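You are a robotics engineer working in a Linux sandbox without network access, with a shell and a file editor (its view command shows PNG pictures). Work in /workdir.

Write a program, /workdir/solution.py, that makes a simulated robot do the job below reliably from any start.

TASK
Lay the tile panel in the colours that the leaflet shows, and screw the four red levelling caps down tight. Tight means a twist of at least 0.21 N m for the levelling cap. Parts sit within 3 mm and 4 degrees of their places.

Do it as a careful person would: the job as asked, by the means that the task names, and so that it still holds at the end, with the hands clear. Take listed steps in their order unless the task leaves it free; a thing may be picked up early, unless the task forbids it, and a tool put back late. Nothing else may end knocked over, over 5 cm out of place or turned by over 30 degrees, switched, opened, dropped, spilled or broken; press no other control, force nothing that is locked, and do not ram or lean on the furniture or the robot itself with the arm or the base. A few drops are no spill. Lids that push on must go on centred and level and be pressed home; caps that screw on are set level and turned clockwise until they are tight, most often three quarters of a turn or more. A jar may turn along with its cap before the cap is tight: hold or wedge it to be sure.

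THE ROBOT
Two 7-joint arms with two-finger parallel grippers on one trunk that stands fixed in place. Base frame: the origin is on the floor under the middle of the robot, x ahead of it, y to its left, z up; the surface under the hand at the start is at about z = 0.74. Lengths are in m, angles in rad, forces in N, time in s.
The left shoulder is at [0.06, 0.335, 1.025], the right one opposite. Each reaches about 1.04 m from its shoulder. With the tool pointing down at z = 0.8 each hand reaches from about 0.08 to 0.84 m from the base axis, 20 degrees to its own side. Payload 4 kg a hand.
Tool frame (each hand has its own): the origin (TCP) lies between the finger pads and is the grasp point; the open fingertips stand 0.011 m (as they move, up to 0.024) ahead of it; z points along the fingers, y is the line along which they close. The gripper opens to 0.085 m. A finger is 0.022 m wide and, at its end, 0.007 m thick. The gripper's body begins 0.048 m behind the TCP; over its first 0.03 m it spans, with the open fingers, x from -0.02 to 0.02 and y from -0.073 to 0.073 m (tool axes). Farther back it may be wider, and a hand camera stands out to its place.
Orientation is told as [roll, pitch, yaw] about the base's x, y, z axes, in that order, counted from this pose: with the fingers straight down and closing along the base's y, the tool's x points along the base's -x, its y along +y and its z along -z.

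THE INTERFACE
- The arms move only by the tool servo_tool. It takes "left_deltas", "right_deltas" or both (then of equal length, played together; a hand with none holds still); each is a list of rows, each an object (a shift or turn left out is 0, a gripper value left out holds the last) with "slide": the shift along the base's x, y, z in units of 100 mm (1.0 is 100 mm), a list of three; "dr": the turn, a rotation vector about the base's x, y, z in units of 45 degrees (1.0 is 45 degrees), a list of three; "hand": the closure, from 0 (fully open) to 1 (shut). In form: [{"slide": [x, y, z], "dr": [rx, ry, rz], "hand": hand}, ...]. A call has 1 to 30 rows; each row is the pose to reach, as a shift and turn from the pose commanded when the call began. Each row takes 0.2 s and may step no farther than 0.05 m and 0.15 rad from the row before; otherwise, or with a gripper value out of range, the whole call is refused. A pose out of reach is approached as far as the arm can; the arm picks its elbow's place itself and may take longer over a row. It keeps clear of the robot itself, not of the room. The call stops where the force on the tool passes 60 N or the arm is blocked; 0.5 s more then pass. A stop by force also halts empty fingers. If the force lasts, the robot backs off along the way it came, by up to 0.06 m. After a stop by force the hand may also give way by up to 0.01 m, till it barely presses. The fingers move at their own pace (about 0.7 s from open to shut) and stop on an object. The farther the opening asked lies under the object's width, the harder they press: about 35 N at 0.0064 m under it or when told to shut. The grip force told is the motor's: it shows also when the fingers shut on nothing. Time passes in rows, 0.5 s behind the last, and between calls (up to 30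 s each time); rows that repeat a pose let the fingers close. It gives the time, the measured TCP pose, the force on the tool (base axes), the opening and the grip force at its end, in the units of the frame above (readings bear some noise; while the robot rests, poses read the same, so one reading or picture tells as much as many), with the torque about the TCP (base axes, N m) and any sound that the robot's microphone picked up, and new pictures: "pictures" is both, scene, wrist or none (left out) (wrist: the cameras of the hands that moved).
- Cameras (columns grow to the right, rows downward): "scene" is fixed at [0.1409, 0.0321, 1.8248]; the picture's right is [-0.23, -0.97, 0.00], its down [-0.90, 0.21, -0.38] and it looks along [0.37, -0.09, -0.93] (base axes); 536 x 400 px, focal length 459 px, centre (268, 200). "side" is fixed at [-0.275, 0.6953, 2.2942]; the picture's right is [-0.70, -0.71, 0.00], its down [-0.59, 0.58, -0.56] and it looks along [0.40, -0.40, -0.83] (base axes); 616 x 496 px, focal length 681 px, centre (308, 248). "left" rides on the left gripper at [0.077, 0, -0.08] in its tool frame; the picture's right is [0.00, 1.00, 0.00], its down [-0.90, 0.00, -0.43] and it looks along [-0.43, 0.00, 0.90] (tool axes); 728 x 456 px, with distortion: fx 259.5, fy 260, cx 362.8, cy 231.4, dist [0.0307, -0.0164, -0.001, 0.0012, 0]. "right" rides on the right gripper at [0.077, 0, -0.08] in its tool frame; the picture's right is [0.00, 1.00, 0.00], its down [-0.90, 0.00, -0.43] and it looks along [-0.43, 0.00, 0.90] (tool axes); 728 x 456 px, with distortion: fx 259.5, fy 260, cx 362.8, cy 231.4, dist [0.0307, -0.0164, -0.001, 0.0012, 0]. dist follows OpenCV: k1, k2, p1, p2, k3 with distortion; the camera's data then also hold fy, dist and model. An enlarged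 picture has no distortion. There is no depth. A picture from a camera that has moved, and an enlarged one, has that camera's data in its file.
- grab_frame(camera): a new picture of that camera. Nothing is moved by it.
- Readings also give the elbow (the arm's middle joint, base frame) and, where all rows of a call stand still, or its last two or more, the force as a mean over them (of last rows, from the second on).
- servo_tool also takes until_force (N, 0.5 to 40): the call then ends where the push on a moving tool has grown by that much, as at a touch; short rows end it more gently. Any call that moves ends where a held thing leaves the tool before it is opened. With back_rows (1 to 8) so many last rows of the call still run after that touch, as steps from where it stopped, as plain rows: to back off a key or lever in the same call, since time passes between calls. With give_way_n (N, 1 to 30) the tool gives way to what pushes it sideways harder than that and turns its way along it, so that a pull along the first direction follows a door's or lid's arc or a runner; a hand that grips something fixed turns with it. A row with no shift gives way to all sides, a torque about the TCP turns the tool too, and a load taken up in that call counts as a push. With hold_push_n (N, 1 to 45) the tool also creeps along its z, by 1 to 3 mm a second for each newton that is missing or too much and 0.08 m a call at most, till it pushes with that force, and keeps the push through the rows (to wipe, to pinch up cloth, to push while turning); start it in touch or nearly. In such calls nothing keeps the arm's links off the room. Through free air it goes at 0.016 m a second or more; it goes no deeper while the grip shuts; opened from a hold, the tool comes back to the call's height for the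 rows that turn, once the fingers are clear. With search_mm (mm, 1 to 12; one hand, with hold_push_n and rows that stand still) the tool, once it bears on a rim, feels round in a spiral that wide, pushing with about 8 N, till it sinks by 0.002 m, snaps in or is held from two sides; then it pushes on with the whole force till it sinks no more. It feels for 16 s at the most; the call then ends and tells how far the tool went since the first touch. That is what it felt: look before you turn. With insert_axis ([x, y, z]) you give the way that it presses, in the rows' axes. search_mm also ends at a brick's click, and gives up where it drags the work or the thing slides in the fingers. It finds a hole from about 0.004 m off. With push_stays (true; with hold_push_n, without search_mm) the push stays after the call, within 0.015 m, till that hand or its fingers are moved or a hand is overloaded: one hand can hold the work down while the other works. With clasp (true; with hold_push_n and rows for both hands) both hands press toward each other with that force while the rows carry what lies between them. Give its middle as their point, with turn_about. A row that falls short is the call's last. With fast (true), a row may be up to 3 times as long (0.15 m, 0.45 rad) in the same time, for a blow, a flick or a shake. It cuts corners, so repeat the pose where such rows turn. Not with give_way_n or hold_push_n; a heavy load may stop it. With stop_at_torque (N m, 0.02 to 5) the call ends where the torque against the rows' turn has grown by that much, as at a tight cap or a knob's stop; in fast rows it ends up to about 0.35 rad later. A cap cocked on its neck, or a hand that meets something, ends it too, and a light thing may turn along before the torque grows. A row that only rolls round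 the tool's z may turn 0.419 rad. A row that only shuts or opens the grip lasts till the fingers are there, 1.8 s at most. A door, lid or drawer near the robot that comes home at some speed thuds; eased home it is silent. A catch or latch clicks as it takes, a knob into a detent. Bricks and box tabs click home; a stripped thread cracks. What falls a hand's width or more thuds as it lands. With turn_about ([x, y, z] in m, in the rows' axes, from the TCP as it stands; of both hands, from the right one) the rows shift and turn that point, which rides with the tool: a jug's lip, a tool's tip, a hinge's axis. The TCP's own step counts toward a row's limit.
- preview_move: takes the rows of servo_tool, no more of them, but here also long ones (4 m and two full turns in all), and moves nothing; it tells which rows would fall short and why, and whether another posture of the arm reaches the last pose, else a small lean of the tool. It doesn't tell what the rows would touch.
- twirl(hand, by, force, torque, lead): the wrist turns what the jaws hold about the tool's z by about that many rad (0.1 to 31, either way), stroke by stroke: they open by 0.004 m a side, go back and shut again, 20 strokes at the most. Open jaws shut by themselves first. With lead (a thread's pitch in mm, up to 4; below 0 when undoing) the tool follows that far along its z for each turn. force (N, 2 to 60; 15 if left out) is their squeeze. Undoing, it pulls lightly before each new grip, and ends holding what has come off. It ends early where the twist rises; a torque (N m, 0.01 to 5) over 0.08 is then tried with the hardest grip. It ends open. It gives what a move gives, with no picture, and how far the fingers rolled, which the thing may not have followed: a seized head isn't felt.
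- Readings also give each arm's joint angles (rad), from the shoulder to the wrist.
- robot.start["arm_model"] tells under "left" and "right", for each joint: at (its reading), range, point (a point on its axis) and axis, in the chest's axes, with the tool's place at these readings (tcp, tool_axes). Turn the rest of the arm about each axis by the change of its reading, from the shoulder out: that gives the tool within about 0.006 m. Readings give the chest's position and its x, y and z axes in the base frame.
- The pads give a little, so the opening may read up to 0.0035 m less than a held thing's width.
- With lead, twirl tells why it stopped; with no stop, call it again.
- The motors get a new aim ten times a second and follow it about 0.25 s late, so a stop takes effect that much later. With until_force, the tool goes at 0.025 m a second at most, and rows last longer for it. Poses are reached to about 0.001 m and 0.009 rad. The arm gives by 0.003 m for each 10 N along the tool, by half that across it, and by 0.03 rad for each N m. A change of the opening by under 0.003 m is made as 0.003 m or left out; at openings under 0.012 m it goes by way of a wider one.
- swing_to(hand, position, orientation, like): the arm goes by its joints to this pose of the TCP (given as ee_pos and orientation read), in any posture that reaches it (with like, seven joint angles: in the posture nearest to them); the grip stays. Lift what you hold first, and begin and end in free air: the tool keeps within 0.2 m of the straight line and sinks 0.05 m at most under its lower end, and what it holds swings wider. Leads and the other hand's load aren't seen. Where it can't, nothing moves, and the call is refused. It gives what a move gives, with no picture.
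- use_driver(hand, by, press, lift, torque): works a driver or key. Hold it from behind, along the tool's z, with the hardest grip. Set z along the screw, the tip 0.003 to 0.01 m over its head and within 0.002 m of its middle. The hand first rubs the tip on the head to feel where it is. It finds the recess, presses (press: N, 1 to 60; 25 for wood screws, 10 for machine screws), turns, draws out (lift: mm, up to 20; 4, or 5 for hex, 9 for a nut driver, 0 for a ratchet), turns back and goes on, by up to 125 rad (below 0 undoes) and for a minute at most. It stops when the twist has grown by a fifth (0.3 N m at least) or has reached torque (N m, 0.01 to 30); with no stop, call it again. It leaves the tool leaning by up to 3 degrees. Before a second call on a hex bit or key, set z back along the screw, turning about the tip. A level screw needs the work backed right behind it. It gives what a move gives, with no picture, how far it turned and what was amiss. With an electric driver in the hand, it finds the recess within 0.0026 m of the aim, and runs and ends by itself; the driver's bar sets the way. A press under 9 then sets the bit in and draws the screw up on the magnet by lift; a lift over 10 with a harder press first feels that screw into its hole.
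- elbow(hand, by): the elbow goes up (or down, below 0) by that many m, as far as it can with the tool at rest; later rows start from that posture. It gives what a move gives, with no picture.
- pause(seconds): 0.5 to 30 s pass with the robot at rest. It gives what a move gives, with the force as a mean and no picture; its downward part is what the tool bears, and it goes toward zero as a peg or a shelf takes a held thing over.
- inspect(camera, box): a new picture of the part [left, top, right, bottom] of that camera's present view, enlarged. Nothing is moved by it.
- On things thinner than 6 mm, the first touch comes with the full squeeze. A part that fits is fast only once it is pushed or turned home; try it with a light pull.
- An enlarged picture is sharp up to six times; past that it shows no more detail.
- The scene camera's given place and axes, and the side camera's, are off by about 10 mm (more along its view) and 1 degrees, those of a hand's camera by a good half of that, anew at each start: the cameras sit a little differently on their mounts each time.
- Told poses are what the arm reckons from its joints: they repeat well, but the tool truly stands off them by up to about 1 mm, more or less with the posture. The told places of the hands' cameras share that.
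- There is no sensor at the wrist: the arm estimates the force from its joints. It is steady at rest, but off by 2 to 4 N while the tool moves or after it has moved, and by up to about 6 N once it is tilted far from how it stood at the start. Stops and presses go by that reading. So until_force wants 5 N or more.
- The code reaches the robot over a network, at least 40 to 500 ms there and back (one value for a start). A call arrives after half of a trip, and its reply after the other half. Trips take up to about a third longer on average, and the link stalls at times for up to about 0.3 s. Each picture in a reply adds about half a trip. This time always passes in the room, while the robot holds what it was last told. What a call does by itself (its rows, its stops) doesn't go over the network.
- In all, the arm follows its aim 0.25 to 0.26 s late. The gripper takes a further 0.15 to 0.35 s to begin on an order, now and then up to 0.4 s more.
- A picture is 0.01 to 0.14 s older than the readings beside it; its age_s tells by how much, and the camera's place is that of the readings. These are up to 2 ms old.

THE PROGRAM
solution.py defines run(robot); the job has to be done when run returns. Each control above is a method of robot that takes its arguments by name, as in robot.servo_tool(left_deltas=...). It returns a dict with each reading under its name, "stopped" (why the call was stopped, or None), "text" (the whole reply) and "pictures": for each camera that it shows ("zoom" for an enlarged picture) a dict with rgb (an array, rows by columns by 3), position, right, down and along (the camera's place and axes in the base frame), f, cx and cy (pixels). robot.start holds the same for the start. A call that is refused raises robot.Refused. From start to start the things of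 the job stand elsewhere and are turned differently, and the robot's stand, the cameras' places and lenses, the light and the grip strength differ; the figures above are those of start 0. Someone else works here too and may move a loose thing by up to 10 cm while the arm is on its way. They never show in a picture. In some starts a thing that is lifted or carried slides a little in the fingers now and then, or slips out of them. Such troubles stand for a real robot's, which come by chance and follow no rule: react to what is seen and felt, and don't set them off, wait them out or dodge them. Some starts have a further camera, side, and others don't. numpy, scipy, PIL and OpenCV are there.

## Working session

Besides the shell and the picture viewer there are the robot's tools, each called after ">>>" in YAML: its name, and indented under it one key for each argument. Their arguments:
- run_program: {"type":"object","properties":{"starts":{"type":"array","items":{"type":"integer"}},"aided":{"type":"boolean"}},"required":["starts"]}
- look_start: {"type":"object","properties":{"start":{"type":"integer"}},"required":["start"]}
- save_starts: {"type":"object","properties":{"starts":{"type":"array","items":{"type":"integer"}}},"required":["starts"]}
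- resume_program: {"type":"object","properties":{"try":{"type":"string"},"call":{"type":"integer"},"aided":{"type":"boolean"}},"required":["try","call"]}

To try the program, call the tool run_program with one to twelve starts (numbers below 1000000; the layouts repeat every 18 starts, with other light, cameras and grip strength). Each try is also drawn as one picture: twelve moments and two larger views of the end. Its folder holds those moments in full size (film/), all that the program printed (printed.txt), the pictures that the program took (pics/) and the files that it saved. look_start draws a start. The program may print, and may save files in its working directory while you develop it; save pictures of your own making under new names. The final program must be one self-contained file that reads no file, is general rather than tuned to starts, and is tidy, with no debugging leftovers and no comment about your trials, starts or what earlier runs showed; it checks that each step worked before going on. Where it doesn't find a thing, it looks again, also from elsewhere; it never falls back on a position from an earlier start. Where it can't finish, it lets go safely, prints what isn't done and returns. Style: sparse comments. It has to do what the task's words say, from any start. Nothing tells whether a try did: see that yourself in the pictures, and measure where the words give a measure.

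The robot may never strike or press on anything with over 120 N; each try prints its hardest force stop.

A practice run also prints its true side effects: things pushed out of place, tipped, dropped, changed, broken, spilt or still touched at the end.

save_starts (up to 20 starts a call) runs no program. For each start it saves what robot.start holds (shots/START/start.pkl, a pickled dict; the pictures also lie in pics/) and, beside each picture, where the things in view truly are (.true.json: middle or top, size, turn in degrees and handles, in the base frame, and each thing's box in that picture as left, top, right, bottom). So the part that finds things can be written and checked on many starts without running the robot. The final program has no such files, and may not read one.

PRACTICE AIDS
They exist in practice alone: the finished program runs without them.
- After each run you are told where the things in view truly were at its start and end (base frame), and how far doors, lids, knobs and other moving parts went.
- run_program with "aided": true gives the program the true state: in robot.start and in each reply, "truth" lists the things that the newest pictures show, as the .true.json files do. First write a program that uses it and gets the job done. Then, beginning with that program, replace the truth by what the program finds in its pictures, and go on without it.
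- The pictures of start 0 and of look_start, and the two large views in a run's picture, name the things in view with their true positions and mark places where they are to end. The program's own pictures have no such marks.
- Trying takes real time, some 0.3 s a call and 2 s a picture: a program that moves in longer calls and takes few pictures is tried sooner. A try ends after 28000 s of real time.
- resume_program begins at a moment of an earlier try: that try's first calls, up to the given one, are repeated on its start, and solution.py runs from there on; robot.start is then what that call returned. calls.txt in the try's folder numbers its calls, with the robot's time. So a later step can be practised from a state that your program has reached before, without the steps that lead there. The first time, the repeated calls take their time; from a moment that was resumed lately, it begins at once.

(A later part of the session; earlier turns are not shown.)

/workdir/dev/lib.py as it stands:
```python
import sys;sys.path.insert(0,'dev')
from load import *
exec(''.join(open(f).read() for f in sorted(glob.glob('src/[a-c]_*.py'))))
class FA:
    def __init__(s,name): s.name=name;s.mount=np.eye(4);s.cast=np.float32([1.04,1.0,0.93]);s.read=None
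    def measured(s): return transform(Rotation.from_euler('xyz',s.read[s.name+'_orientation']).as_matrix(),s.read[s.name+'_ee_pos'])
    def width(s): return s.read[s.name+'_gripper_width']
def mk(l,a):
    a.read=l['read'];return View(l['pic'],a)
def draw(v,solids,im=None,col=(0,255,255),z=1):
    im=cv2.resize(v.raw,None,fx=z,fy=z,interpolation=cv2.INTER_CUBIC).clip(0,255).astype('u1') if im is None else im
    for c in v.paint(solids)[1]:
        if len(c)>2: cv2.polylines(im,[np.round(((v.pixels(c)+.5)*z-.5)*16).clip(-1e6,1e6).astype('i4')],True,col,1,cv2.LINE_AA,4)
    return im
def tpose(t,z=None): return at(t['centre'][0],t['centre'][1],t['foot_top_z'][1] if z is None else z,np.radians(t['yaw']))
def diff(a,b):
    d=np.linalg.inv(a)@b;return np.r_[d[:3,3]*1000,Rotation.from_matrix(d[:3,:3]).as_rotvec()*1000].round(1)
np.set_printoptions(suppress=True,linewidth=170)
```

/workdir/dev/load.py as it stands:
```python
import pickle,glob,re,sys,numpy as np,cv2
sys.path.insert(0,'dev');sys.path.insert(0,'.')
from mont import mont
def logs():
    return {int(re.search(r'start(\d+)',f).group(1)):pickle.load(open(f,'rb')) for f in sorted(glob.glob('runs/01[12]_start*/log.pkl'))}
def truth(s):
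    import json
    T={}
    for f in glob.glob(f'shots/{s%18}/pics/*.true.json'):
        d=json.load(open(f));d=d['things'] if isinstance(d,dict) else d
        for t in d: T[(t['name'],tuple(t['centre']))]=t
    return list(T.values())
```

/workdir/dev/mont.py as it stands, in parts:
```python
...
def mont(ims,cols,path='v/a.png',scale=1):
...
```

View /workdir/start0/pics/000_scene.png

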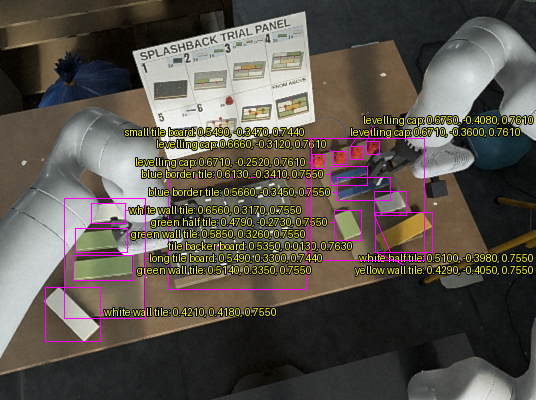

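View /workdir/start0/pics/000_side.png

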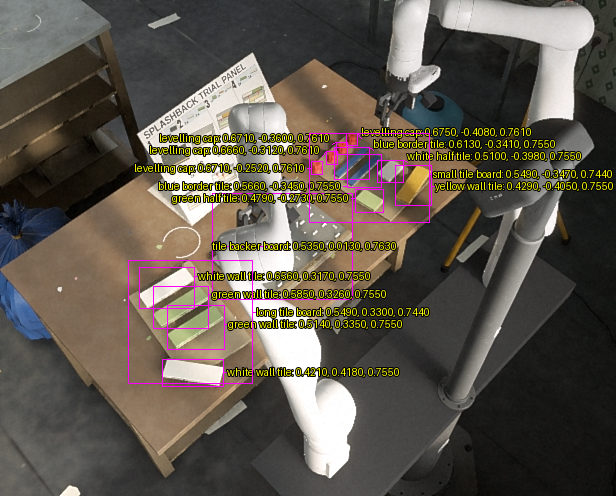

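```bash
cd /workdir && head -60 tl.txt | cut -c1-260; cat dev/t3.py; cat > /tmp/l.py <<'E'
import sys;sys.path.insert(0,'dev')
from lib import *
LL=logs()
ims=[]
for s,L in LL.items():
    for l in L:
        if l['tag']=='leaf': ims.append(l['pic']['rgb'])
print(len(ims))
mont(ims[:12],3,scale=0.7)
E
python3 /tmp/l.py
```

```text
== 0 ['scene', 'right', 'left', 'side'] [0.4398, 0.1328, 1.0759] [0.4486, -0.3069, 1.0936] [0.0002, 0.0002, 1.0248]
    blue border tile [0.566, -0.345, 0.755] [0.14, 0.02, 0.012] -85.0 0 [0.749, 0.761]
    blue border tile [0.613, -0.341, 0.755] [0.14, 0.02, 0.012] -85.0 0 [0.749, 0.761]
    green half tile [0.479, -0.273, 0.755] [0.068, 0.045, 0.012] 7.0 0 [0.749, 0.761]
    green wall tile [0.514, 0.335, 0.755] [0.14, 0.045, 0.012] -97.0 0 [0.749, 0.761]
    green wall tile [0.585, 0.326, 0.755] [0.14, 0.045, 0.012] -97.0 0 [0.749, 0.761]
    levelling cap [0.666, -0.312, 0.761] [0.033, 0.033, 0.025] -85.0 0 [0.749, 0.774]
    levelling cap [0.671, -0.36, 0.761] [0.033, 0.033, 0.025] -85.0 0 [0.749, 0.774]
    levelling cap [0.671, -0.252, 0.761] [0.033, 0.033, 0.025] 24.0 0 [0.749, 0.774]
    levelling cap [0.675, -0.408, 0.761] [0.033, 0.033, 0.025] -85.0 0 [0.749, 0.774]
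    long tile board [0.549, 0.33, 0.744] [0.19, 0.3, 0.009] -97.0 0 [0.74, 0.749]
    small tile board [0.549, -0.347, 0.744] [0.19, 0.3, 0.009] -85.0 0 [0.74, 0.749]
    tile backer board [0.535, 0.013, 0.763] [0.324, 0.216, 0.047] -89.0 0 [0.74, 0.787]
    white half tile [0.51, -0.398, 0.755] [0.068, 0.045, 0.012] -85.0 0 [0.749, 0.761]
    white wall tile [0.421, 0.418, 0.755] [0.14, 0.045, 0.012] -144.0 0 [0.749, 0.761]
    white wall tile [0.656, 0.317, 0.755] [0.14, 0.045, 0.012] -97.0 0 [0.749, 0.761]
    yellow wall tile [0.429, -0.405, 0.755] [0.14, 0.045, 0.012] 104.0 0 [0.749, 0.761]
== 1 ['scene', 'right', 'left', 'side'] [0.5217, 0.1524, 1.0136] [0.5117, -0.3625, 1.0045] [-0.0, -0.0, 1.0248]
    blue border tile [0.541, -0.35, 0.755] [0.14, 0.02, 0.012] 84.0 0 [0.749, 0.761]
    blue border tile [0.595, -0.28, 0.755] [0.14, 0.02, 0.012] -98.0 0 [0.749, 0.761]
    green half tile [0.496, -0.217, 0.755] [0.068, 0.045, 0.012] -98.0 0 [0.749, 0.761]
    green wall tile [0.515, 0.378, 0.755] [0.14, 0.045, 0.012] -96.0 0 [0.749, 0.761]
    green wall tile [0.587, 0.371, 0.755] [0.14, 0.045, 0.012] -96.0 0 [0.749, 0.761]
    levelling cap [0.639, -0.36, 0.761] [0.033, 0.033, 0.025] -98.0 0 [0.749, 0.774]
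    levelling cap [0.646, -0.312, 0.761] [0.033, 0.033, 0.025] -98.0 0 [0.749, 0.774]
    levelling cap [0.653, -0.265, 0.761] [0.033, 0.033, 0.025] -98.0 0 [0.749, 0.774]
    levelling cap [0.656, -0.195, 0.761] [0.033, 0.033, 0.025] -152.0 0 [0.749, 0.774]
    long tile board [0.551, 0.375, 0.744] [0.19, 0.3, 0.009] -96.0 0 [0.74, 0.749]
    small tile board [0.531, -0.271, 0.744] [0.19, 0.3, 0.009] -98.0 0 [0.74, 0.749]
    tile backer board [0.543, 0.08, 0.763] [0.324, 0.216, 0.047] 167.0 0 [0.74, 0.787]
    white half tile [0.482, -0.312, 0.755] [0.068, 0.045, 0.012] -98.0 0 [0.749, 0.761]
    white wall tile [0.417, 0.328, 0.755] [0.14, 0.045, 0.012] -113.0 0 [0.749, 0.761]
    white wall tile [0.659, 0.364, 0.755] [0.14, 0.045, 0.012] -96.0 0 [0.749, 0.761]
    yellow wall tile [0.417, -0.254, 0.755] [0.14, 0.045, 0.012] -98.0 0 [0.749, 0.761]
== 2 ['scene', 'right', 'left', 'side'] [0.4961, 0.2213, 1.0526] [0.4882, -0.3145, 0.9877] [-0.0001, 0.0002, 1.0247]
    blue border tile [0.575, -0.228, 0.755] [0.14, 0.02, 0.012] -90.0 0 [0.749, 0.761]
    blue border tile [0.632, -0.306, 0.755] [0.14, 0.02, 0.012] 89.0 0 [0.749, 0.761]
    green half tile [0.515, -0.181, 0.755] [0.068, 0.045, 0.012] -90.0 0 [0.749, 0.761]
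    green wall tile [0.504, 0.42, 0.755] [0.14, 0.045, 0.012] -90.0 0 [0.749, 0.761]
    green wall tile [0.576, 0.42, 0.755] [0.14, 0.045, 0.012] -90.0 0 [0.749, 0.761]
    levelling cap [0.62, -0.171, 0.761] [0.033, 0.033, 0.025] -176.0 0 [0.749, 0.774]
    levelling cap [0.678, -0.299, 0.761] [0.033, 0.033, 0.025] -90.0 0 [0.749, 0.774]
    levelling cap [0.678, -0.251, 0.761] [0.033, 0.033, 0.025] -90.0 0 [0.749, 0.774]
    levelling cap [0.678, -0.203, 0.761] [0.033, 0.033, 0.025] -90.0 0 [0.749, 0.774]
    long tile board [0.54, 0.42, 0.744] [0.19, 0.3, 0.009] -90.0 0 [0.74, 0.749]
    small tile board [0.558, -0.228, 0.744] [0.19, 0.3, 0.009] -90.0 0 [0.74, 0.749]
    tile backer board [0.57, 0.098, 0.763] [0.324, 0.216, 0.047] -61.0 0 [0.74, 0.787]
    white half tile [0.515, -0.277, 0.755] [0.068, 0.045, 0.012] -90.0 0 [0.749, 0.761]
    white wall tile [0.406, 0.388, 0.755] [0.14, 0.045, 0.012] -116.0 0 [0.749, 0.761]
    white wall tile [0.674, 0.479, 0.755] [0.14, 0.045, 0.012] 79.0 0 [0.749, 0.761]
    yellow wall tile [0.448, -0.248, 0.755] [0.14, 0.045, 0.012] 88.0 0 [0.749, 0.761]
== 3 ['scene', 'right', 'left', 'side'] [0.5112, 0.183, 1.0325] [0.4272, -0.1706, 1.0677] [0.0, -0.0001, 1.0248]
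    blue border tile [0.653, -0.242, 0.755] [0.14, 0.02, 0.012] -93.0 0 [0.749, 0.761]
    blue border tile [0.7, -0.244, 0.755] [0.14, 0.02, 0.012] -93.0 0 [0.749, 0.761]
    green half tile [0.596, -0.19, 0.755] [0.068, 0.045, 0.012] -93.0 0 [0.749, 0.761]
    green wall tile [0.631, 0.453, 0.755] [0.14, 0.045, 0.012] -97.0 0 [0.749, 0.761]
    green wall tile [0.702, 0.444, 0.755] [0.14, 0.045, 0.012] -97.0 0 [0.749, 0.761]
    levelling cap [0.752, -0.319, 0.761] [0.033, 0.033, 0.025] -93.0 0 [0.749, 0.774]
    levelling cap [0.755, -0.271, 0.761] [0.033, 0.033, 0.025] -93.0 0 [0.749, 0.774]
    levelling cap [0.758, -0.224, 0.761] [0.033, 0.033, 0.025] -93.0 0 [0.749, 0.774]
from lib import *
import time
CAL={}
for s,L in logs().items():
  tb=tpose([t for t in truth(s) if 'backer' in t['name']][0],0.761)
  for h in('left','right'):
    if h=='right' and s in(112,117,125): continue
    a=FA(h);t0=time.time()
    v=mk([l for l in L if l['hand']==h and l['tag']=='mid'][0],a)
    b=find_board(v,at(0.58,0.03,0.761),0.2,[]);t1=time.time()-t0
    b1,q=v.fit(board_solids([]),b,(.01,.01,.01,.02,.02,.03),0.003)
    rgb,seen=v.overhead(b1,(0.1,0.06),0.002);c=np.median(rgb[seen],0)*a.cast;a.cast=(c/c.mean()).astype('f4')
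    V=[v];P=[b1];Q=[q]
    for l in L:
        if l['hand']==h and l['tag']=='cal':
            v=mk(l,a);b=find_board(v,P[0],0.03,[]);b,q=v.fit(board_solids([]),b,(.01,.01,.01,.02,.02,.03),0.003);V.append(v);P.append(b);Q.append(q)
    a.mount,B=calibrate(V,P);CAL[s,h]=(a.mount,a.cast,B)
    R=[diff(B,v.fit(board_solids([]),B,(.002,.002,.0007,.003,.003,.01),0.0015)[0]) for v in V]
    print(s,h[0],np.round(Q,2),'B',diff(tb,B)[[0,1,2,5]],'mount',diff(np.eye(4),a.mount),'spread',abs(np.array(R)).max(0),round(t1,1),round(time.time()-t0,1))
pickle.dump(CAL,open('dev/cal.pkl','wb'))
16
```

View /workdir/v/a.png

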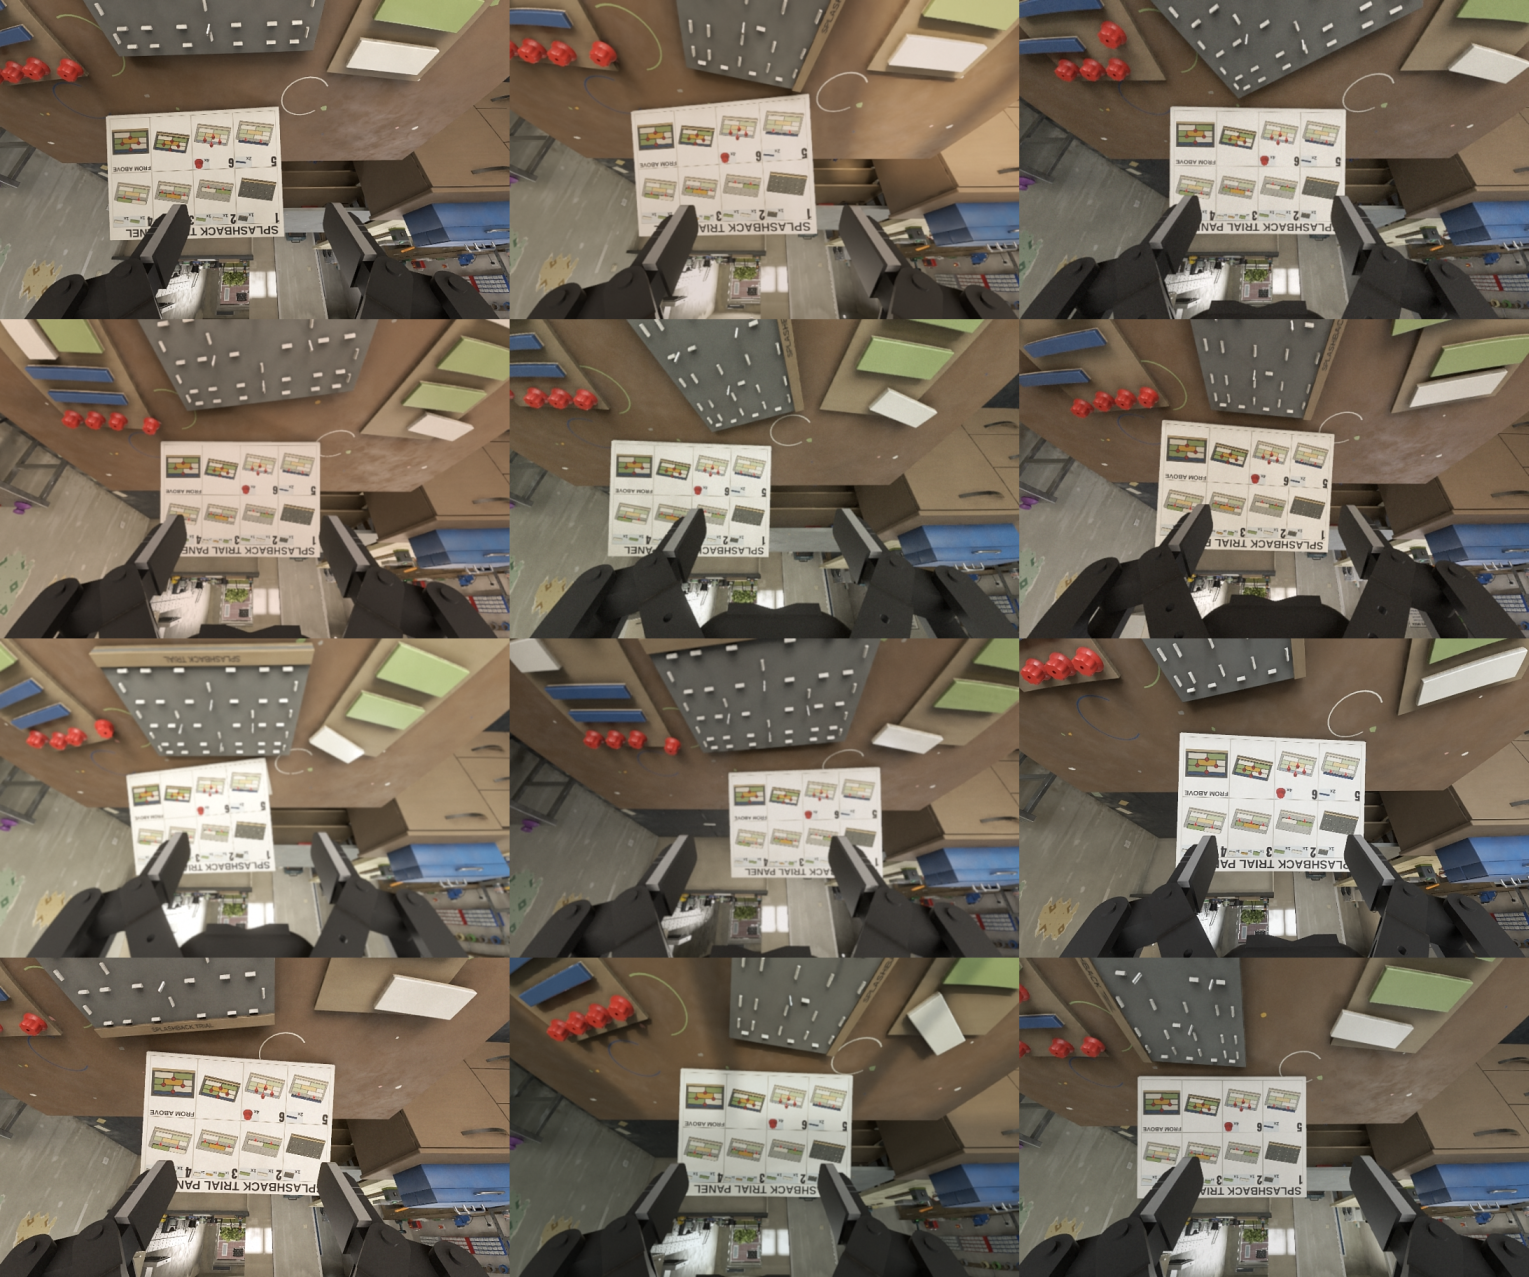

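```bash
cd /workdir && cat > /tmp/l.py <<'E'
import sys;sys.path.insert(0,'dev')
from lib import *
LL=logs()
ims=[]
for s,L in LL.items():
    for l in L:
        if l['tag']=='leafz': ims.append(l['pic']['rgb']);print(s,l['pic']['rgb'].shape,{k:np.round(v,1) for k,v in l['pic'].items() if k in('f','cx','cy')})
print(len(ims))
mont(ims[:6],2,scale=0.8)
E
python3 /tmp/l.py
```

```text
108 (453, 728, 3) {'f': np.float64(652.3), 'cx': np.float64(359.3), 'cy': np.float64(351.4)}
109 (453, 728, 3) {'f': np.float64(652.3), 'cx': np.float64(359.3), 'cy': np.float64(351.4)}
110 (453, 728, 3) {'f': np.float64(652.3), 'cx': np.float64(359.3), 'cy': np.float64(351.4)}
111 (453, 728, 3) {'f': np.float64(652.3), 'cx': np.float64(359.3), 'cy': np.float64(351.4)}
112 (453, 728, 3) {'f': np.float64(451.4), 'cx': np.float64(386.7), 'cy': np.float64(243.2)}
113 (453, 728, 3) {'f': np.float64(451.4), 'cx': np.float64(386.7), 'cy': np.float64(243.2)}
114 (453, 728, 3) {'f': np.float64(451.4), 'cx': np.float64(386.7), 'cy': np.float64(243.2)}
115 (453, 728, 3) {'f': np.float64(451.4), 'cx': np.float64(386.7), 'cy': np.float64(243.2)}
116 (453, 728, 3) {'f': np.float64(451.4), 'cx': np.float64(386.7), 'cy': np.float64(243.2)}
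117 (453, 728, 3) {'f': np.float64(451.4), 'cx': np.float64(386.7), 'cy': np.float64(243.2)}
118 (453, 728, 3) {'f': np.float64(451.4), 'cx': np.float64(386.7), 'cy': np.float64(243.2)}
119 (453, 728, 3) {'f': np.float64(451.4), 'cx': np.float64(386.7), 'cy': np.float64(243.2)}
120 (453, 728, 3) {'f': np.float64(451.4), 'cx': np.float64(386.7), 'cy': np.float64(243.2)}
121 (453, 728, 3) {'f': np.float64(451.4), 'cx': np.float64(386.7), 'cy': np.float64(243.2)}
123 (453, 728, 3) {'f': np.float64(451.4), 'cx': np.float64(386.7), 'cy': np.float64(243.2)}
125 (453, 728, 3) {'f': np.float64(451.4), 'cx': np.float64(386.7), 'cy': np.float64(243.2)}
16
```

View /workdir/v/a.png

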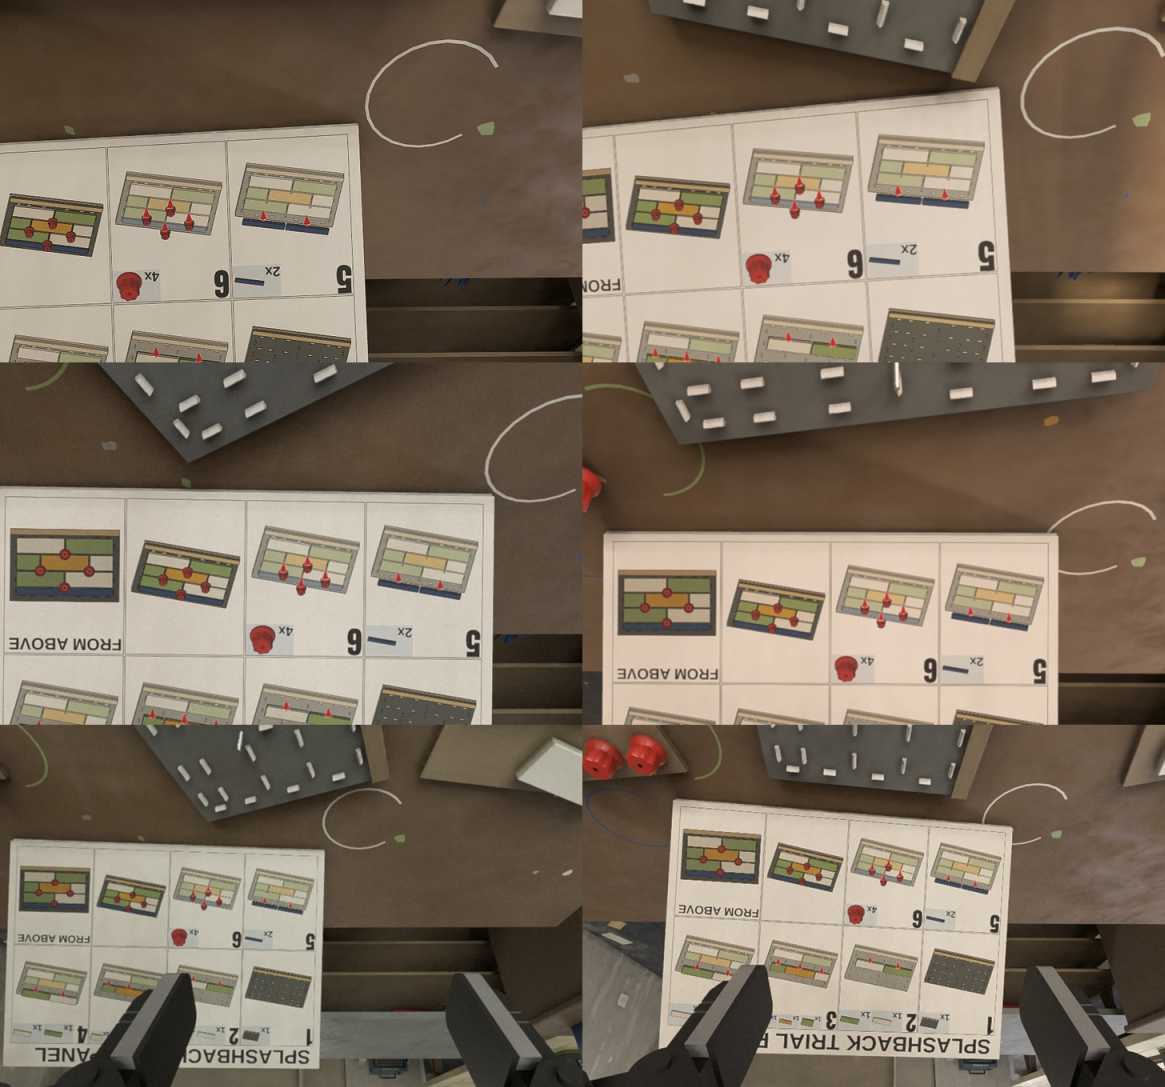

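```bash
cd /workdir && for r in 008 009 010; do echo == $r; tail -n 14 runs/${r}_start0/calls.txt | cut -c1-170; tail -n 22 runs/${r}_start0/printed.txt | cut -c1-330; done; python3 -c "
import pickle;s=pickle.load(open('shots/0/start.pkl','rb'));print([k for k in s]);print({k:v['range'] for k,v in enumerate(s['arm_model']['left']['joints'])} if 'joints' in s['arm_model']['left'] else s['arm_model']['left'])"; ls dev
```

```text
== 008
169 355.6 s servo_tool
170 355.6 s grab_frame
171 355.8 s grab_frame
172 356.6 s servo_tool
173 357.4 s servo_tool
174 358.2 s servo_tool
175 358.2 s grab_frame
176 358.4 s grab_frame
177 359.2 s servo_tool
178 360.0 s servo_tool
179 360.8 s servo_tool
180 360.8 s grab_frame
181 361.0 s grab_frame
182 361.8 s servo_tool
-3.84 -0.096 [-0.16, -0.37, -0.14] [10.1, -4.2, 6.0] 0.0244 None ['right hand out of reach, approached as far as the arm can: row 1 (row 1: joint 7 at its end (1 is at the shoulder); short by 0.0 m and 0.07 rad)'] [{'name': 'levelling cap', 'centre': [0.495, 0.015, 0.786], 'size': [0.033, 0.033, 0.025], 'yaw': 107.0, 'tilt': 0, 
-3.91 -0.096 [-0.2, -0.37, -0.13] [10.1, -4.2, 5.9] 0.0244 None ['right hand out of reach, approached as far as the arm can: row 1 (row 1: joint 7 at its end (1 is at the shoulder); short by 0.0 m and 0.07 rad)'] [{'name': 'levelling cap', 'centre': [0.495, 0.015, 0.786], 'size': [0.033, 0.033, 0.025], 'yaw': 107.0, 'tilt': 0, '
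-3.98 -0.096 [-0.17, -0.4, -0.15] [10.0, -4.2, 6.0] 0.0244 None ['right hand out of reach, approached as far as the arm can: row 1 (row 1: joint 7 at its end (1 is at the shoulder); short by 0.0 m and 0.07 rad)'] [([0.528, 0.016, 0.763], -89.0), ([0.495, 0.015, 0.786], 107.0), ([0.528, 0.016, 0.763], -89.0), ([0.495, 0.015, 0.78
-4.05 -0.096 [-0.18, -0.39, -0.13] [10.0, -4.1, 6.0] 0.0244 None ['right hand out of reach, approached as far as the arm can: row 1 (row 1: joint 7 at its end (1 is at the shoulder); short by 0.0 m and 0.07 rad)'] [{'name': 'levelling cap', 'centre': [0.495, 0.015, 0.786], 'size': [0.033, 0.033, 0.025], 'yaw': 107.0, 'tilt': 0, 
-4.12 -0.096 [-0.19, -0.38, -0.13] [10.0, -4.2, 6.0] 0.0244 None ['right hand out of reach, approached as far as the arm can: row 1 (row 1: joint 7 at its end (1 is at the shoulder); short by 0.0 m and 0.07 rad)'] [{'name': 'levelling cap', 'centre': [0.495, 0.015, 0.786], 'size': [0.033, 0.033, 0.025], 'yaw': 107.0, 'tilt': 0, 
-4.19 -0.096 [-0.18, -0.37, -0.12] [10.0, -4.1, 6.0] 0.0244 None ['right hand out of reach, approached as far as the arm can: row 1 (row 1: joint 7 at its end (1 is at the shoulder); short by 0.0 m and 0.07 rad)'] [([0.528, 0.016, 0.763], -89.0), ([0.495, 0.015, 0.786], 107.0), ([0.528, 0.016, 0.763], -89.0), ([0.495, 0.015, 0.7
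-4.26 -0.096 [-0.19, -0.37, -0.13] [10.1, -4.1, 6.0] 0.0244 None ['right hand out of reach, approached as far as the arm can: row 1 (row 1: joint 7 at its end (1 is at the shoulder); short by 0.0 m and 0.07 rad)'] [{'name': 'levelling cap', 'centre': [0.495, 0.015, 0.786], 'size': [0.033, 0.033, 0.025], 'yaw': 107.0, 'tilt': 0, 
-4.33 -0.096 [-0.18, -0.36, -0.12] [10.0, -4.1, 6.1] 0.0244 None ['right hand out of reach, approached as far as the arm can: row 1 (row 1: joint 7 at its end (1 is at the shoulder); short by 0.0 m and 0.07 rad)'] [{'name': 'levelling cap', 'centre': [0.495, 0.015, 0.786], 'size': [0.033, 0.033, 0.025], 'yaw': 107.0, 'tilt': 0, 
-4.4 -0.096 [-0.18, -0.39, -0.13] [10.0, -4.1, 5.9] 0.0244 None ['right hand out of reach, approached as far as the arm can: row 1 (row 1: joint 7 at its end (1 is at the shoulder); short by 0.0 m and 0.07 rad)'] [([0.528, 0.016, 0.763], -89.0), ([0.495, 0.015, 0.786], 107.0), ([0.528, 0.016, 0.763], -89.0), ([0.495, 0.015, 0.78
-4.47 -0.096 [-0.18, -0.38, -0.14] [9.9, -4.2, 6.0] 0.0244 None ['right hand out of reach, approached as far as the arm can: row 1 (row 1: joint 7 at its end (1 is at the shoulder); short by 0.0 m and 0.07 rad)'] [{'name': 'levelling cap', 'centre': [0.495, 0.015, 0.786], 'size': [0.033, 0.033, 0.025], 'yaw': 107.0, 'tilt': 0, '
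-4.54 -0.096 [-0.2, -0.37, -0.12] [10.0, -4.1, 6.0] 0.0244 None ['right hand out of reach, approached as far as the arm can: row 1 (row 1: joint 7 at its end (1 is at the shoulder); short by 0.0 m and 0.07 rad)'] [{'name': 'levelling cap', 'centre': [0.495, 0.015, 0.786], 'size': [0.033, 0.033, 0.025], 'yaw': 107.0, 'tilt': 0, '
-4.61 -0.096 [-0.2, -0.38, -0.13] [10.0, -4.1, 6.0] 0.0244 None ['right hand out of reach, approached as far as the arm can: row 1 (row 1: joint 7 at its end (1 is at the shoulder); short by 0.0 m and 0.07 rad)'] [([0.528, 0.016, 0.763], -89.0), ([0.495, 0.015, 0.786], 107.0), ([0.528, 0.016, 0.763], -89.0), ([0.495, 0.015, 0.78
-4.68 -0.096 [-0.19, -0.39, -0.12] [9.9, -4.0, 6.0] 0.0244 None ['right hand out of reach, approached as far as the arm can: row 1 (row 1: joint 7 at its end (1 is at the shoulder); short by 0.0 m and 0.07 rad)'] [{'name': 'levelling cap', 'centre': [0.495, 0.015, 0.786], 'size': [0.033, 0.033, 0.025], 'yaw': 107.0, 'tilt': 0, '
-4.75 -0.096 [-0.2, -0.38, -0.13] [9.9, -4.1, 6.1] 0.0244 None ['right hand out of reach, approached as far as the arm can: row 1 (row 1: joint 7 at its end (1 is at the shoulder); short by 0.0 m and 0.07 rad)'] [{'name': 'levelling cap', 'centre': [0.495, 0.015, 0.786], 'size': [0.033, 0.033, 0.025], 'yaw': 107.0, 'tilt': 0, 'f
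-4.82 -0.096 [-0.21, -0.39, -0.12] [10.0, -4.0, 6.0] 0.0244 None ['right hand out of reach, approached as far as the arm can: row 1 (row 1: joint 7 at its end (1 is at the shoulder); short by 0.0 m and 0.07 rad)'] [([0.528, 0.016, 0.763], -89.0), ([0.495, 0.015, 0.786], 107.0), ([0.528, 0.016, 0.763], -89.0), ([0.495, 0.015, 0.7
-4.89 -0.096 [-0.2, -0.36, -0.12] [9.9, -4.1, 6.1] 0.0244 None ['right hand out of reach, approached as far as the arm can: row 1 (row 1: joint 7 at its end (1 is at the shoulder); short by 0.0 m and 0.07 rad)'] [{'name': 'levelling cap', 'centre': [0.495, 0.015, 0.786], 'size': [0.033, 0.033, 0.025], 'yaw': 107.0, 'tilt': 0, 'f
-4.96 -0.096 [-0.21, -0.36, -0.12] [9.9, -4.0, 6.0] 0.0244 None ['right hand out of reach, approached as far as the arm can: row 1 (row 1: joint 7 at its end (1 is at the shoulder); short by 0.0 m and 0.07 rad)'] [{'name': 'levelling cap', 'centre': [0.495, 0.015, 0.786], 'size': [0.033, 0.033, 0.025], 'yaw': 107.0, 'tilt': 0, '
-5.03 -0.096 [-0.2, -0.36, -0.12] [9.8, -4.1, 5.9] 0.0244 None ['right hand out of reach, approached as far as the arm can: row 1 (row 1: joint 7 at its end (1 is at the shoulder); short by 0.0 m and 0.07 rad)'] [([0.528, 0.016, 0.763], -89.0), ([0.495, 0.015, 0.786], 107.0), ([0.528, 0.016, 0.763], -89.0), ([0.495, 0.015, 0.786
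-5.1 -0.096 [-0.21, -0.34, -0.12] [9.9, -4.0, 6.0] 0.0244 None ['right hand out of reach, approached as far as the arm can: row 1 (row 1: joint 7 at its end (1 is at the shoulder); short by 0.0 m and 0.07 rad)'] [{'name': 'levelling cap', 'centre': [0.495, 0.015, 0.786], 'size': [0.033, 0.033, 0.025], 'yaw': 107.0, 'tilt': 0, 'f
-5.17 -0.096 [-0.19, -0.38, -0.13] [9.8, -4.0, 6.0] 0.0244 None ['right hand out of reach, approached as far as the arm can: row 1 (row 1: joint 7 at its end (1 is at the shoulder); short by 0.0 m and 0.07 rad)'] [{'name': 'levelling cap', 'centre': [0.495, 0.015, 0.786], 'size': [0.033, 0.033, 0.025], 'yaw': 107.0, 'tilt': 0, '
-5.24 -0.096 [-0.19, -0.37, -0.13] [9.7, -4.1, 6.0] 0.0244 None ['right hand out of reach, approached as far as the arm can: row 1 (row 1: joint 7 at its end (1 is at the shoulder); short by 0.0 m and 0.07 rad)'] [([0.528, 0.016, 0.763], -89.0), ([0.495, 0.015, 0.786], 107.0), ([0.528, 0.016, 0.763], -89.0), ([0.495, 0.015, 0.78
-5.31 -0.096 [-0.19, -0.36, -0.14] [9.7, -4.1, 6.0] 0.0244 None ['right hand out of reach, approached as far as the arm can: row 1 (row 1: joint 7 at its end (1 is at the shoulder); short by 0.0 m and 0.07 rad)'] [{'name': 'levelling cap', 'centre': [0.495, 0.015, 0.786], 'size': [0.033, 0.033, 0.025], 'yaw': 107.0, 'tilt': 0, '
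== 009
142 353.7 s servo_tool
143 354.5 s servo_tool
144 355.3 s servo_tool
145 355.4 s grab_frame
146 356.9 s servo_tool
147 357.7 s servo_tool
148 359.2 s servo_tool
149 359.3 s grab_frame
150 360.2 s servo_tool
151 360.9 s servo_tool
152 361.7 s servo_tool
153 361.8 s grab_frame
154 363.2 s servo_tool
155 364.4 s servo_tool
2.42 2.421 0.04 [1.2, 0.0, -2.9] 0.0263   [(0.763, -89.0), (0.786, -46.0)]
2.35 2.353 -0.01 [-1.3, 1.1, -2.7] 0.0263   
2.28 2.281 -0.01 [0.2, 0.5, -2.3] 0.0263   
2.21 2.21 -0.01 [-0.4, -0.1, -3.2] 0.0263   [(0.763, -89.0), (0.786, -59.0)]
2.14 2.14 0.05 [-0.4, -0.2, -3.0] 0.0263   
2.07 2.072 0.05 [0.4, -0.3, -2.8] 0.0263   
2.0 2.005 0.02 [0.6, 0.0, -2.4] 0.0263   [(0.763, -89.0), (0.786, -70.0)]
1.93 1.932 0.05 [0.4, 0.7, -2.0] 0.0263   
1.86 1.86 0.12 [0.0, 1.3, -2.7] 0.0263   
1.79 1.796 0.07 [1.4, 0.6, -3.7] 0.0263   [(0.763, -89.0), (0.785, -82.0)]
1.72 1.73 0.23 [0.1, 1.3, -1.2] 0.0263   
1.65 1.66 0.22 [1.2, 0.4, -1.6] 0.0263   
1.58 1.587 0.28 [-1.2, -0.6, 1.6] 0.0263   [(0.763, -89.0), (0.785, -87.0)]
1.51 1.515 0.18 [-0.2, -0.2, 0.2] 0.026   
1.44 1.442 0.18 [0.2, 0.7, -0.4] 0.026   
1.37 1.372 0.03 [-0.6, 0.9, -1.2] 0.0255   [(0.763, -89.0), (0.785, -87.0)]
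1.3 1.295 -0.12 [-0.1, 0.2, 0.0] 0.0249   
1.23 1.239 0.14 [-0.2, 1.6, -0.1] 0.0244   
1.16 1.171 0.06 [-0.1, -0.2, 2.7] 0.0244   [(0.763, -89.0), (0.785, -89.0)]
1.09 1.11 0.4 [-1.1, -0.6, 2.4] 0.0249   
1.02 1.04 0.4 [0.2, 0.2, 2.9] 0.0252   
0.95 0.96 0.34 [0.0, -0.1, 3.4] 0.0255   [(0.763, -89.0), (0.785, -93.0)]
== 010
136 384.7 s servo_tool
137 385.5 s servo_tool
138 387.0 s servo_tool
139 387.8 s servo_tool
140 387.9 s grab_frame
141 390.0 s servo_tool
142 391.0 s servo_tool
143 392.4 s servo_tool
144 396.4 s swing_to
145 398.1 s servo_tool
146 399.9 s servo_tool
147 404.0 s servo_tool
148 404.8 s servo_tool
149 405.9 s servo_tool
 338.3 [0.5013, 0.0123, 0.811] [0.0, -0.002, 2.677] F [0.4, -0.1, 1.3] T [0.05, -0.01, -0.04] w 0.0395 0.1 the twist at the wrist rose to the torque asked for ['fingers rolled: 3.002', 'strokes: 3', 'stopped: the twist at the wrist rose to the torque asked for']
[0.73, 0.824, 0.131, 1.401, -0.12, 0.925, -1.031] [(0.763, -89.0), (0.785, -94.0)]
 350.9 [0.5013, 0.0124, 0.8111] [0.0, -0.003, 2.546] F [-0.1, -0.4, 1.3] T [0.13, -0.08, -0.06] w 0.0375 0.0 the twist at the wrist rose to the torque asked for ['fingers rolled: 0.017', 'strokes: 2', 'stopped: the twist at the wrist rose to the torque asked for']
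[(0.763, -89.0), (0.785, -102.0)]
[(0.46, 24.9, ''), (0.48, 25.2, ''), (0.48, 25.5, ''), (0.41, 26.0, ''), (0.44, 26.0, ''), (0.3, 26.3, ''), (0.28, 26.3, ''), (0.24, 26.3, ''), (0.09, 26.0, ''), (0.03, 26.0, ''), (0.07, 25.5, ''), (-0.01, 25.2, ''), (0.1, 24.4, ''), (0.48, 24.4, ''), (0.56, 25.2, ''), (0.38, 25.5, ''), (0.42, 26.0, ''), (0.24, 26.0, ''), (0.26,
 404.0 [0.5783, 0.0119, 0.7792] [0.019, -0.002, -1.553] F [11.2, 0.4, 3.9] T [0.06, -0.24, -0.05] w 0.0 28.1 None ["right joints allow a turn about the tool's z of: [4.538, -2.618]"]
['stopped', 'text', 'clock', 'left_ee_pos', 'left_orientation', 'left_force', 'left_torque', 'left_gripper_width', 'left_grip_force', 'left_joint angles', 'left_elbow', 'right_ee_pos', 'right_orientation', 'right_force', 'right_torque', 'right_gripper_width', 'right_grip_force', 'right_joint angles', 'right_elbow', 'chest position', 'chest axes', 'pictures', 'arm_model']
{'at': [-0.04067, 0.37106, -0.76166, 1.41058, 0.25342, 1.45944, 2.42775], 'range': [[-3.05433, 3.05433], [-2.19911, 2.19911], [-3.05433, 3.05433], [0.03491, 2.53073], [-3.05433, 3.05433], [-2.04204, 2.04204], [-3.05433, 3.05433]], 'point': [[0.06, 0.33, -0.1284], [0.0598, 0.3354, 0.0], [0.1358, 0.3448, 0.1961], [0.2081, 0.3432, 0.3937], [0.3607, 0.2027, 0.3723], [0.4401, 0.1336, 0.3606], [0.4399, 0.1332, 0.1931]], 'axis': [[0.0, 0.0, -1.0], [-0.0407, 0.9992, 0.0], [0.3624, 0.0148, 0.9319], [0.6131, 0.7493, -0.2503], [0.7508, -0.6512, -0.1105], [0.6551, 0.7555, -0.0011], [-0.0002, -0.0013, -1.0]], 'slides': [False, False, False, False, False, False, False], 'tcp': [0.4399, 0.133, 0.0511], 'tool_axes': [[-1.0, 0.0005, 0.0002], [0.0005, 1.0, -0.0013], [-0.0002, -0.0013, -1.0]]}
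ba0.py
base0.py
c1.py
c2.py
cal.pkl
e1.py
e2.py
e3.py
e4.py
e5.py
geo.pkl
geo.py
geo2.pkl
geo2.py
geo3.pkl
geo3.py
geo4.py
lib.py
load.py
mont.py
t1.py
t2.py
t3.py
t4.py
t5.py
t6.py
t7.py
t8.py
```

```bash
cd /workdir && cat dev/e5.py | cut -c1-220; echo; head -c 1500 runs/010_start0/printed.txt; grep -n twirl runs/0*/calls.txt; grep -B1 twirl runs/010_start0/calls.txt; grep -h "strokes" runs/00[78]_start0/printed.txt | cut -c1-300 | head
```

```text
def run(robot):
    robot.start.update(robot.pause(seconds=0.5))
    b=B(robot);h='right'
    def cap(): return [(t['centre'][2],t['yaw']) for t in robot.grab_frame(camera=h)['truth'] if ('cap' in t['name'] or 'backer' in t['name']) and abs(t['centre'][1])<0.2]
    p=np.array([0.5013,0.0127,0.812])
    for y in (2.0,3.5,5.0): b.go(h,p,[0,0,y])
    b.last=robot.twirl(hand=h,by=12,force=15,torque=0.3,lead=1.5);b.show(h);print(b.last['right_joint angles'],cap());b.sync(h)
    b.snap(h,[280,190,450,296])
    b.last=robot.twirl(hand=h,by=1,force=15,torque=0.3,lead=1.5);b.show(h);print(cap());b.sync(h)
    q=b.last['right_joint angles'][6];yaw=b.last['right_orientation'][2]
    for k in range(3):
        yaw+=(2-q)/3;b.go(h,p,[0,0,yaw])
    b.grip(h,1.0);o=[]
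    for k in range(36):
        yaw-=0.06
        b.go(h,p,[0,0,yaw]);r=b.last
        o.append((r[h+'_torque'][2],round(r[h+'_gripper_width']*1000,1),[l[:60] for l in r['text'].split('\n') if not l.startswith(('left_','right_','chest','clock','right joints'))] or ''))
    print(o,cap())
    b.grip(h,0.5);b.go(h,p+[0,0,0.05]);b.grip(h,1.0)
    b.last=robot.swing_to(hand=h,position=[0.6,0.0,0.87],orientation=[0,0,-1.57]);b.sync(h)
    b.go(h,[*bp(h,0,125),0.85],[0,0,-1.55]);b.go(h,[*bp(h,0,125),0.775]);b.go(h,[*bp(h,0,35),0.775],step=0.006,until_force=25);b.show(h)
    b.go(h,[*bp(h,0,45),0.775]);b.go(h,[*bp(h,0,45),0.87])

 338.3 [0.5013, 0.0123, 0.811] [0.0, -0.002, 2.677] F [0.4, -0.1, 1.3] T [0.05, -0.01, -0.04] w 0.0395 0.1 the twist at the wrist rose to the torque asked for ['fingers rolled: 3.002', 'strokes: 3', 'stopped: the twist at the wrist rose to the torque asked for']
[0.73, 0.824, 0.131, 1.401, -0.12, 0.925, -1.031] [(0.763, -89.0), (0.785, -94.0)]
 350.9 [0.5013, 0.0124, 0.8111] [0.0, -0.003, 2.546] F [-0.1, -0.4, 1.3] T [0.13, -0.08, -0.06] w 0.0375 0.0 the twist at the wrist rose to the torque asked for ['fingers rolled: 0.017', 'strokes: 2', 'stopped: the twist at the wrist rose to the torque asked for']
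[(0.763, -89.0), (0.785, -102.0)]
[(0.46, 24.9, ''), (0.48, 25.2, ''), (0.48, 25.5, ''), (0.41, 26.0, ''), (0.44, 26.0, ''), (0.3, 26.3, ''), (0.28, 26.3, ''), (0.24, 26.3, ''), (0.09, 26.0, ''), (0.03, 26.0, ''), (0.07, 25.5, ''), (-0.01, 25.2, ''), (0.1, 24.4, ''), (0.48, 24.4, ''), (0.56, 25.2, ''), (0.38, 25.5, ''), (0.42, 26.0, ''), (0.24, 26.0, ''), (0.26, 26.3, ''), (0.17, 26.3, ''), (0.22, 26.3, ''), (0.15, 26.0, ''), (0.04, 26.0, ''), (-0.05, 25.5, ''), (-0.02, 25.2, ''), (-0.03, 24.9, ''), (0.39, 24.4, ''), (0.49, 24.9, ''), (0.4, 25.2, ''), (0.34, 25.5, ''), (0.34, 26.0, ''), (0.38, 26.0, ''), (0.28, 26.3, ''), (0.22, 26.3, ''), (-0.01, 26.3, ''), (0.03, 26.0, '')] [(0.763, -89.0), (0.785, -104.0)]
 404.0 [0.5783, 0.0119, 0.7792] [0.019, -0.002, -1.553] F [11.2, 0.4, 3.9] T [0.06, -0.24, -0.05] w 0.0 28.1 None ["right joints allow a turn about the tool's z of: [4.53runs/007_start0/calls.txt:64:64 86.8 s twirl
runs/007_start0/calls.txt:66:66 94.4 s twirl
runs/007_start0/calls.txt:68:68 109.8 s twirl
runs/007_start0/calls.txt:70:70 125.5 s twirl
runs/007_start0/calls.txt:72:72 147.3 s twirl
runs/007_start0/calls.txt:74:74 162.7 s twirl
runs/007_start0/calls.txt:76:76 185.1 s twirl
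runs/007_start0/calls.txt:78:78 199.7 s twirl
runs/007_start0/calls.txt:80:80 221.8 s twirl
runs/007_start0/calls.txt:82:82 236.9 s twirl
runs/007_start0/calls.txt:84:84 258.7 s twirl
runs/007_start0/calls.txt:86:86 273.4 s twirl
runs/007_start0/calls.txt:88:88 295.8 s twirl
runs/007_start0/calls.txt:90:90 310.7 s twirl
runs/008_start0/calls.txt:64:64 86.8 s twirl
runs/008_start0/calls.txt:66:66 94.4 s twirl
runs/008_start0/calls.txt:68:68 109.8 s twirl
runs/008_start0/calls.txt:70:70 125.5 s twirl
runs/008_start0/calls.txt:72:72 147.3 s twirl
runs/008_start0/calls.txt:74:74 162.7 s twirl
runs/008_start0/calls.txt:76:76 185.1 s twirl
runs/008_start0/calls.txt:78:78 199.7 s twirl
runs/008_start0/calls.txt:80:80 221.8 s twirl
runs/008_start0/calls.txt:82:82 236.9 s twirl
runs/008_start0/calls.txt:84:84 258.7 s twirl
runs/008_start0/calls.txt:86:86 273.4 s twirl
runs/008_start0/calls.txt:88:88 295.8 s twirl
runs/008_start0/calls.txt:90:90 310.7 s twirl
runs/009_start0/calls.txt:64:64 86.8 s twirl
runs/009_start0/calls.txt:66:66 94.4 s twirl
runs/009_start0/calls.txt:68:68 109.8 s twirl
runs/009_start0/calls.txt:70:70 125.5 s twirl
runs/009_start0/calls.txt:72:72 147.3 s twirl
runs/009_start0/calls.txt:74:74 162.7 s twirl
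runs/009_start0/calls.txt:76:76 185.1 s twirl
runs/009_start0/calls.txt:78:78 199.7 s twirl
runs/009_start0/calls.txt:80:80 221.8 s twirl
runs/009_start0/calls.txt:82:82 236.9 s twirl
runs/009_start0/calls.txt:84:84 258.7 s twirl
runs/009_start0/calls.txt:86:86 273.4 s twirl
runs/009_start0/calls.txt:88:88 295.8 s twirl
runs/009_start0/calls.txt:90:90 310.7 s twirl
runs/010_start0/calls.txt:64:64 86.8 s twirl
runs/010_start0/calls.txt:66:66 94.4 s twirl
runs/010_start0/calls.txt:68:68 109.8 s twirl
runs/010_start0/calls.txt:70:70 125.5 s twirl
runs/010_start0/calls.txt:72:72 147.3 s twirl
runs/010_start0/calls.txt:74:74 162.7 s twirl
runs/010_start0/calls.txt:76:76 185.1 s twirl
runs/010_start0/calls.txt:78:78 199.7 s twirl
runs/010_start0/calls.txt:80:80 221.8 s twirl
runs/010_start0/calls.txt:82:82 236.9 s twirl
runs/010_start0/calls.txt:84:84 258.7 s twirl
runs/010_start0/calls.txt:86:86 273.4 s twirl
runs/010_start0/calls.txt:88:88 295.8 s twirl
runs/010_start0/calls.txt:90:90 310.7 s twirl
runs/010_start0/calls.txt:95:95 338.3 s twirl
runs/010_start0/calls.txt:98:98 350.9 s twirl
63 78.9 s inspect
64 86.8 s twirl
65 86.8 s grab_frame
66 94.4 s twirl
67 94.5 s grab_frame
68 109.8 s twirl
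69 109.9 s grab_frame
70 125.5 s twirl
71 125.6 s grab_frame
72 147.3 s twirl
73 147.4 s grab_frame
74 162.7 s twirl
75 162.7 s grab_frame
76 185.1 s twirl
77 185.1 s grab_frame
78 199.7 s twirl
79 199.8 s grab_frame
80 221.8 s twirl
81 221.9 s grab_frame
82 236.9 s twirl
83 237.0 s grab_frame
84 258.7 s twirl
85 258.8 s grab_frame
86 273.4 s twirl
87 273.4 s grab_frame
88 295.8 s twirl
89 295.8 s grab_frame
90 310.7 s twirl
--
94 320.4 s servo_tool
95 338.3 s twirl
--
97 338.6 s inspect
98 350.9 s twirl
twirl 86.8 [0.5015, 0.0126, 0.8158] [0.004, 0.002, -3.067] F [-0.3, -0.1, 0.9] T [-0.06, -0.07, -0.05] w 0.0392 0.0 None ['fingers rolled: 1.571', 'strokes: 2']
twirl 94.4 [0.5013, 0.0124, 0.8155] [0.0, 0.0, 1.642] F [1.1, 0.0, 0.2] T [0.03, 0.15, 0.02] w 0.0392 0.0 None ['fingers rolled: 1.571', 'strokes: 2']
twirl 109.8 [0.5012, 0.0119, 0.8155] [0.002, -0.002, 1.114] F [0.9, 0.1, 1.9] T [-0.12, 0.05, 0.06] w 0.0395 0.0 None ['fingers rolled: 1.571', 'strokes: 2']
twirl 125.5 [0.501, 0.012, 0.8152] [0.001, -0.001, 0.592] F [-0.9, -0.8, 1.9] T [0.12, -0.08, -0.01] w 0.0384 0.0 None ['fingers rolled: 1.571', 'strokes: 2']
twirl 147.3 [0.5012, 0.0123, 0.8154] [-0.003, 0.0, 1.11] F [0.8, -0.3, -0.8] T [-0.02, -0.02, -0.04] w 0.0367 0.1 None ['fingers rolled: 1.571', 'strokes: 2']
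twirl 162.7 [0.5013, 0.0124, 0.8147] [0.004, 0.0, 0.585] F [0.7, 0.2, 1.6] T [0.0, -0.04, -0.03] w 0.0395 0.1 None ['fingers rolled: 1.571', 'strokes: 2']
twirl 185.1 [0.5015, 0.0127, 0.8151] [0.005, 0.002, 1.108] F [-0.1, 1.2, 1.3] T [-0.22, -0.11, -0.12] w 0.0367 0.1 None ['fingers rolled: 1.571', 'strokes: 2']
twirl 199.7 [0.5013, 0.0123, 0.8148] [0.007, 0.002, 0.587] F [-0.5, 1.3, 1.0] T [-0.14, -0.21, -0.01] w 0.0395 0.0 None ['fingers rolled: 1.571', 'strokes: 2']
twirl 221.8 [0.5012, 0.0116, 0.8146] [0.009, -0.002, 1.113] F [0.4, 0.5, 1.5] T [-0.11, 0.0, 0.02] w 0.0367 0.1 None ['fingers rolled: 1.571', 'strokes: 2']
twirl 236.9 [0.5019, 0.0126, 0.8143] [0.009, 0.001, 0.593] F [-1.6, -0.6, 0.8] T [0.13, -0.24, 0.04] w 0.0395 0.0 None ['fingers rolled: 1.571', 'strokes: 2']
```

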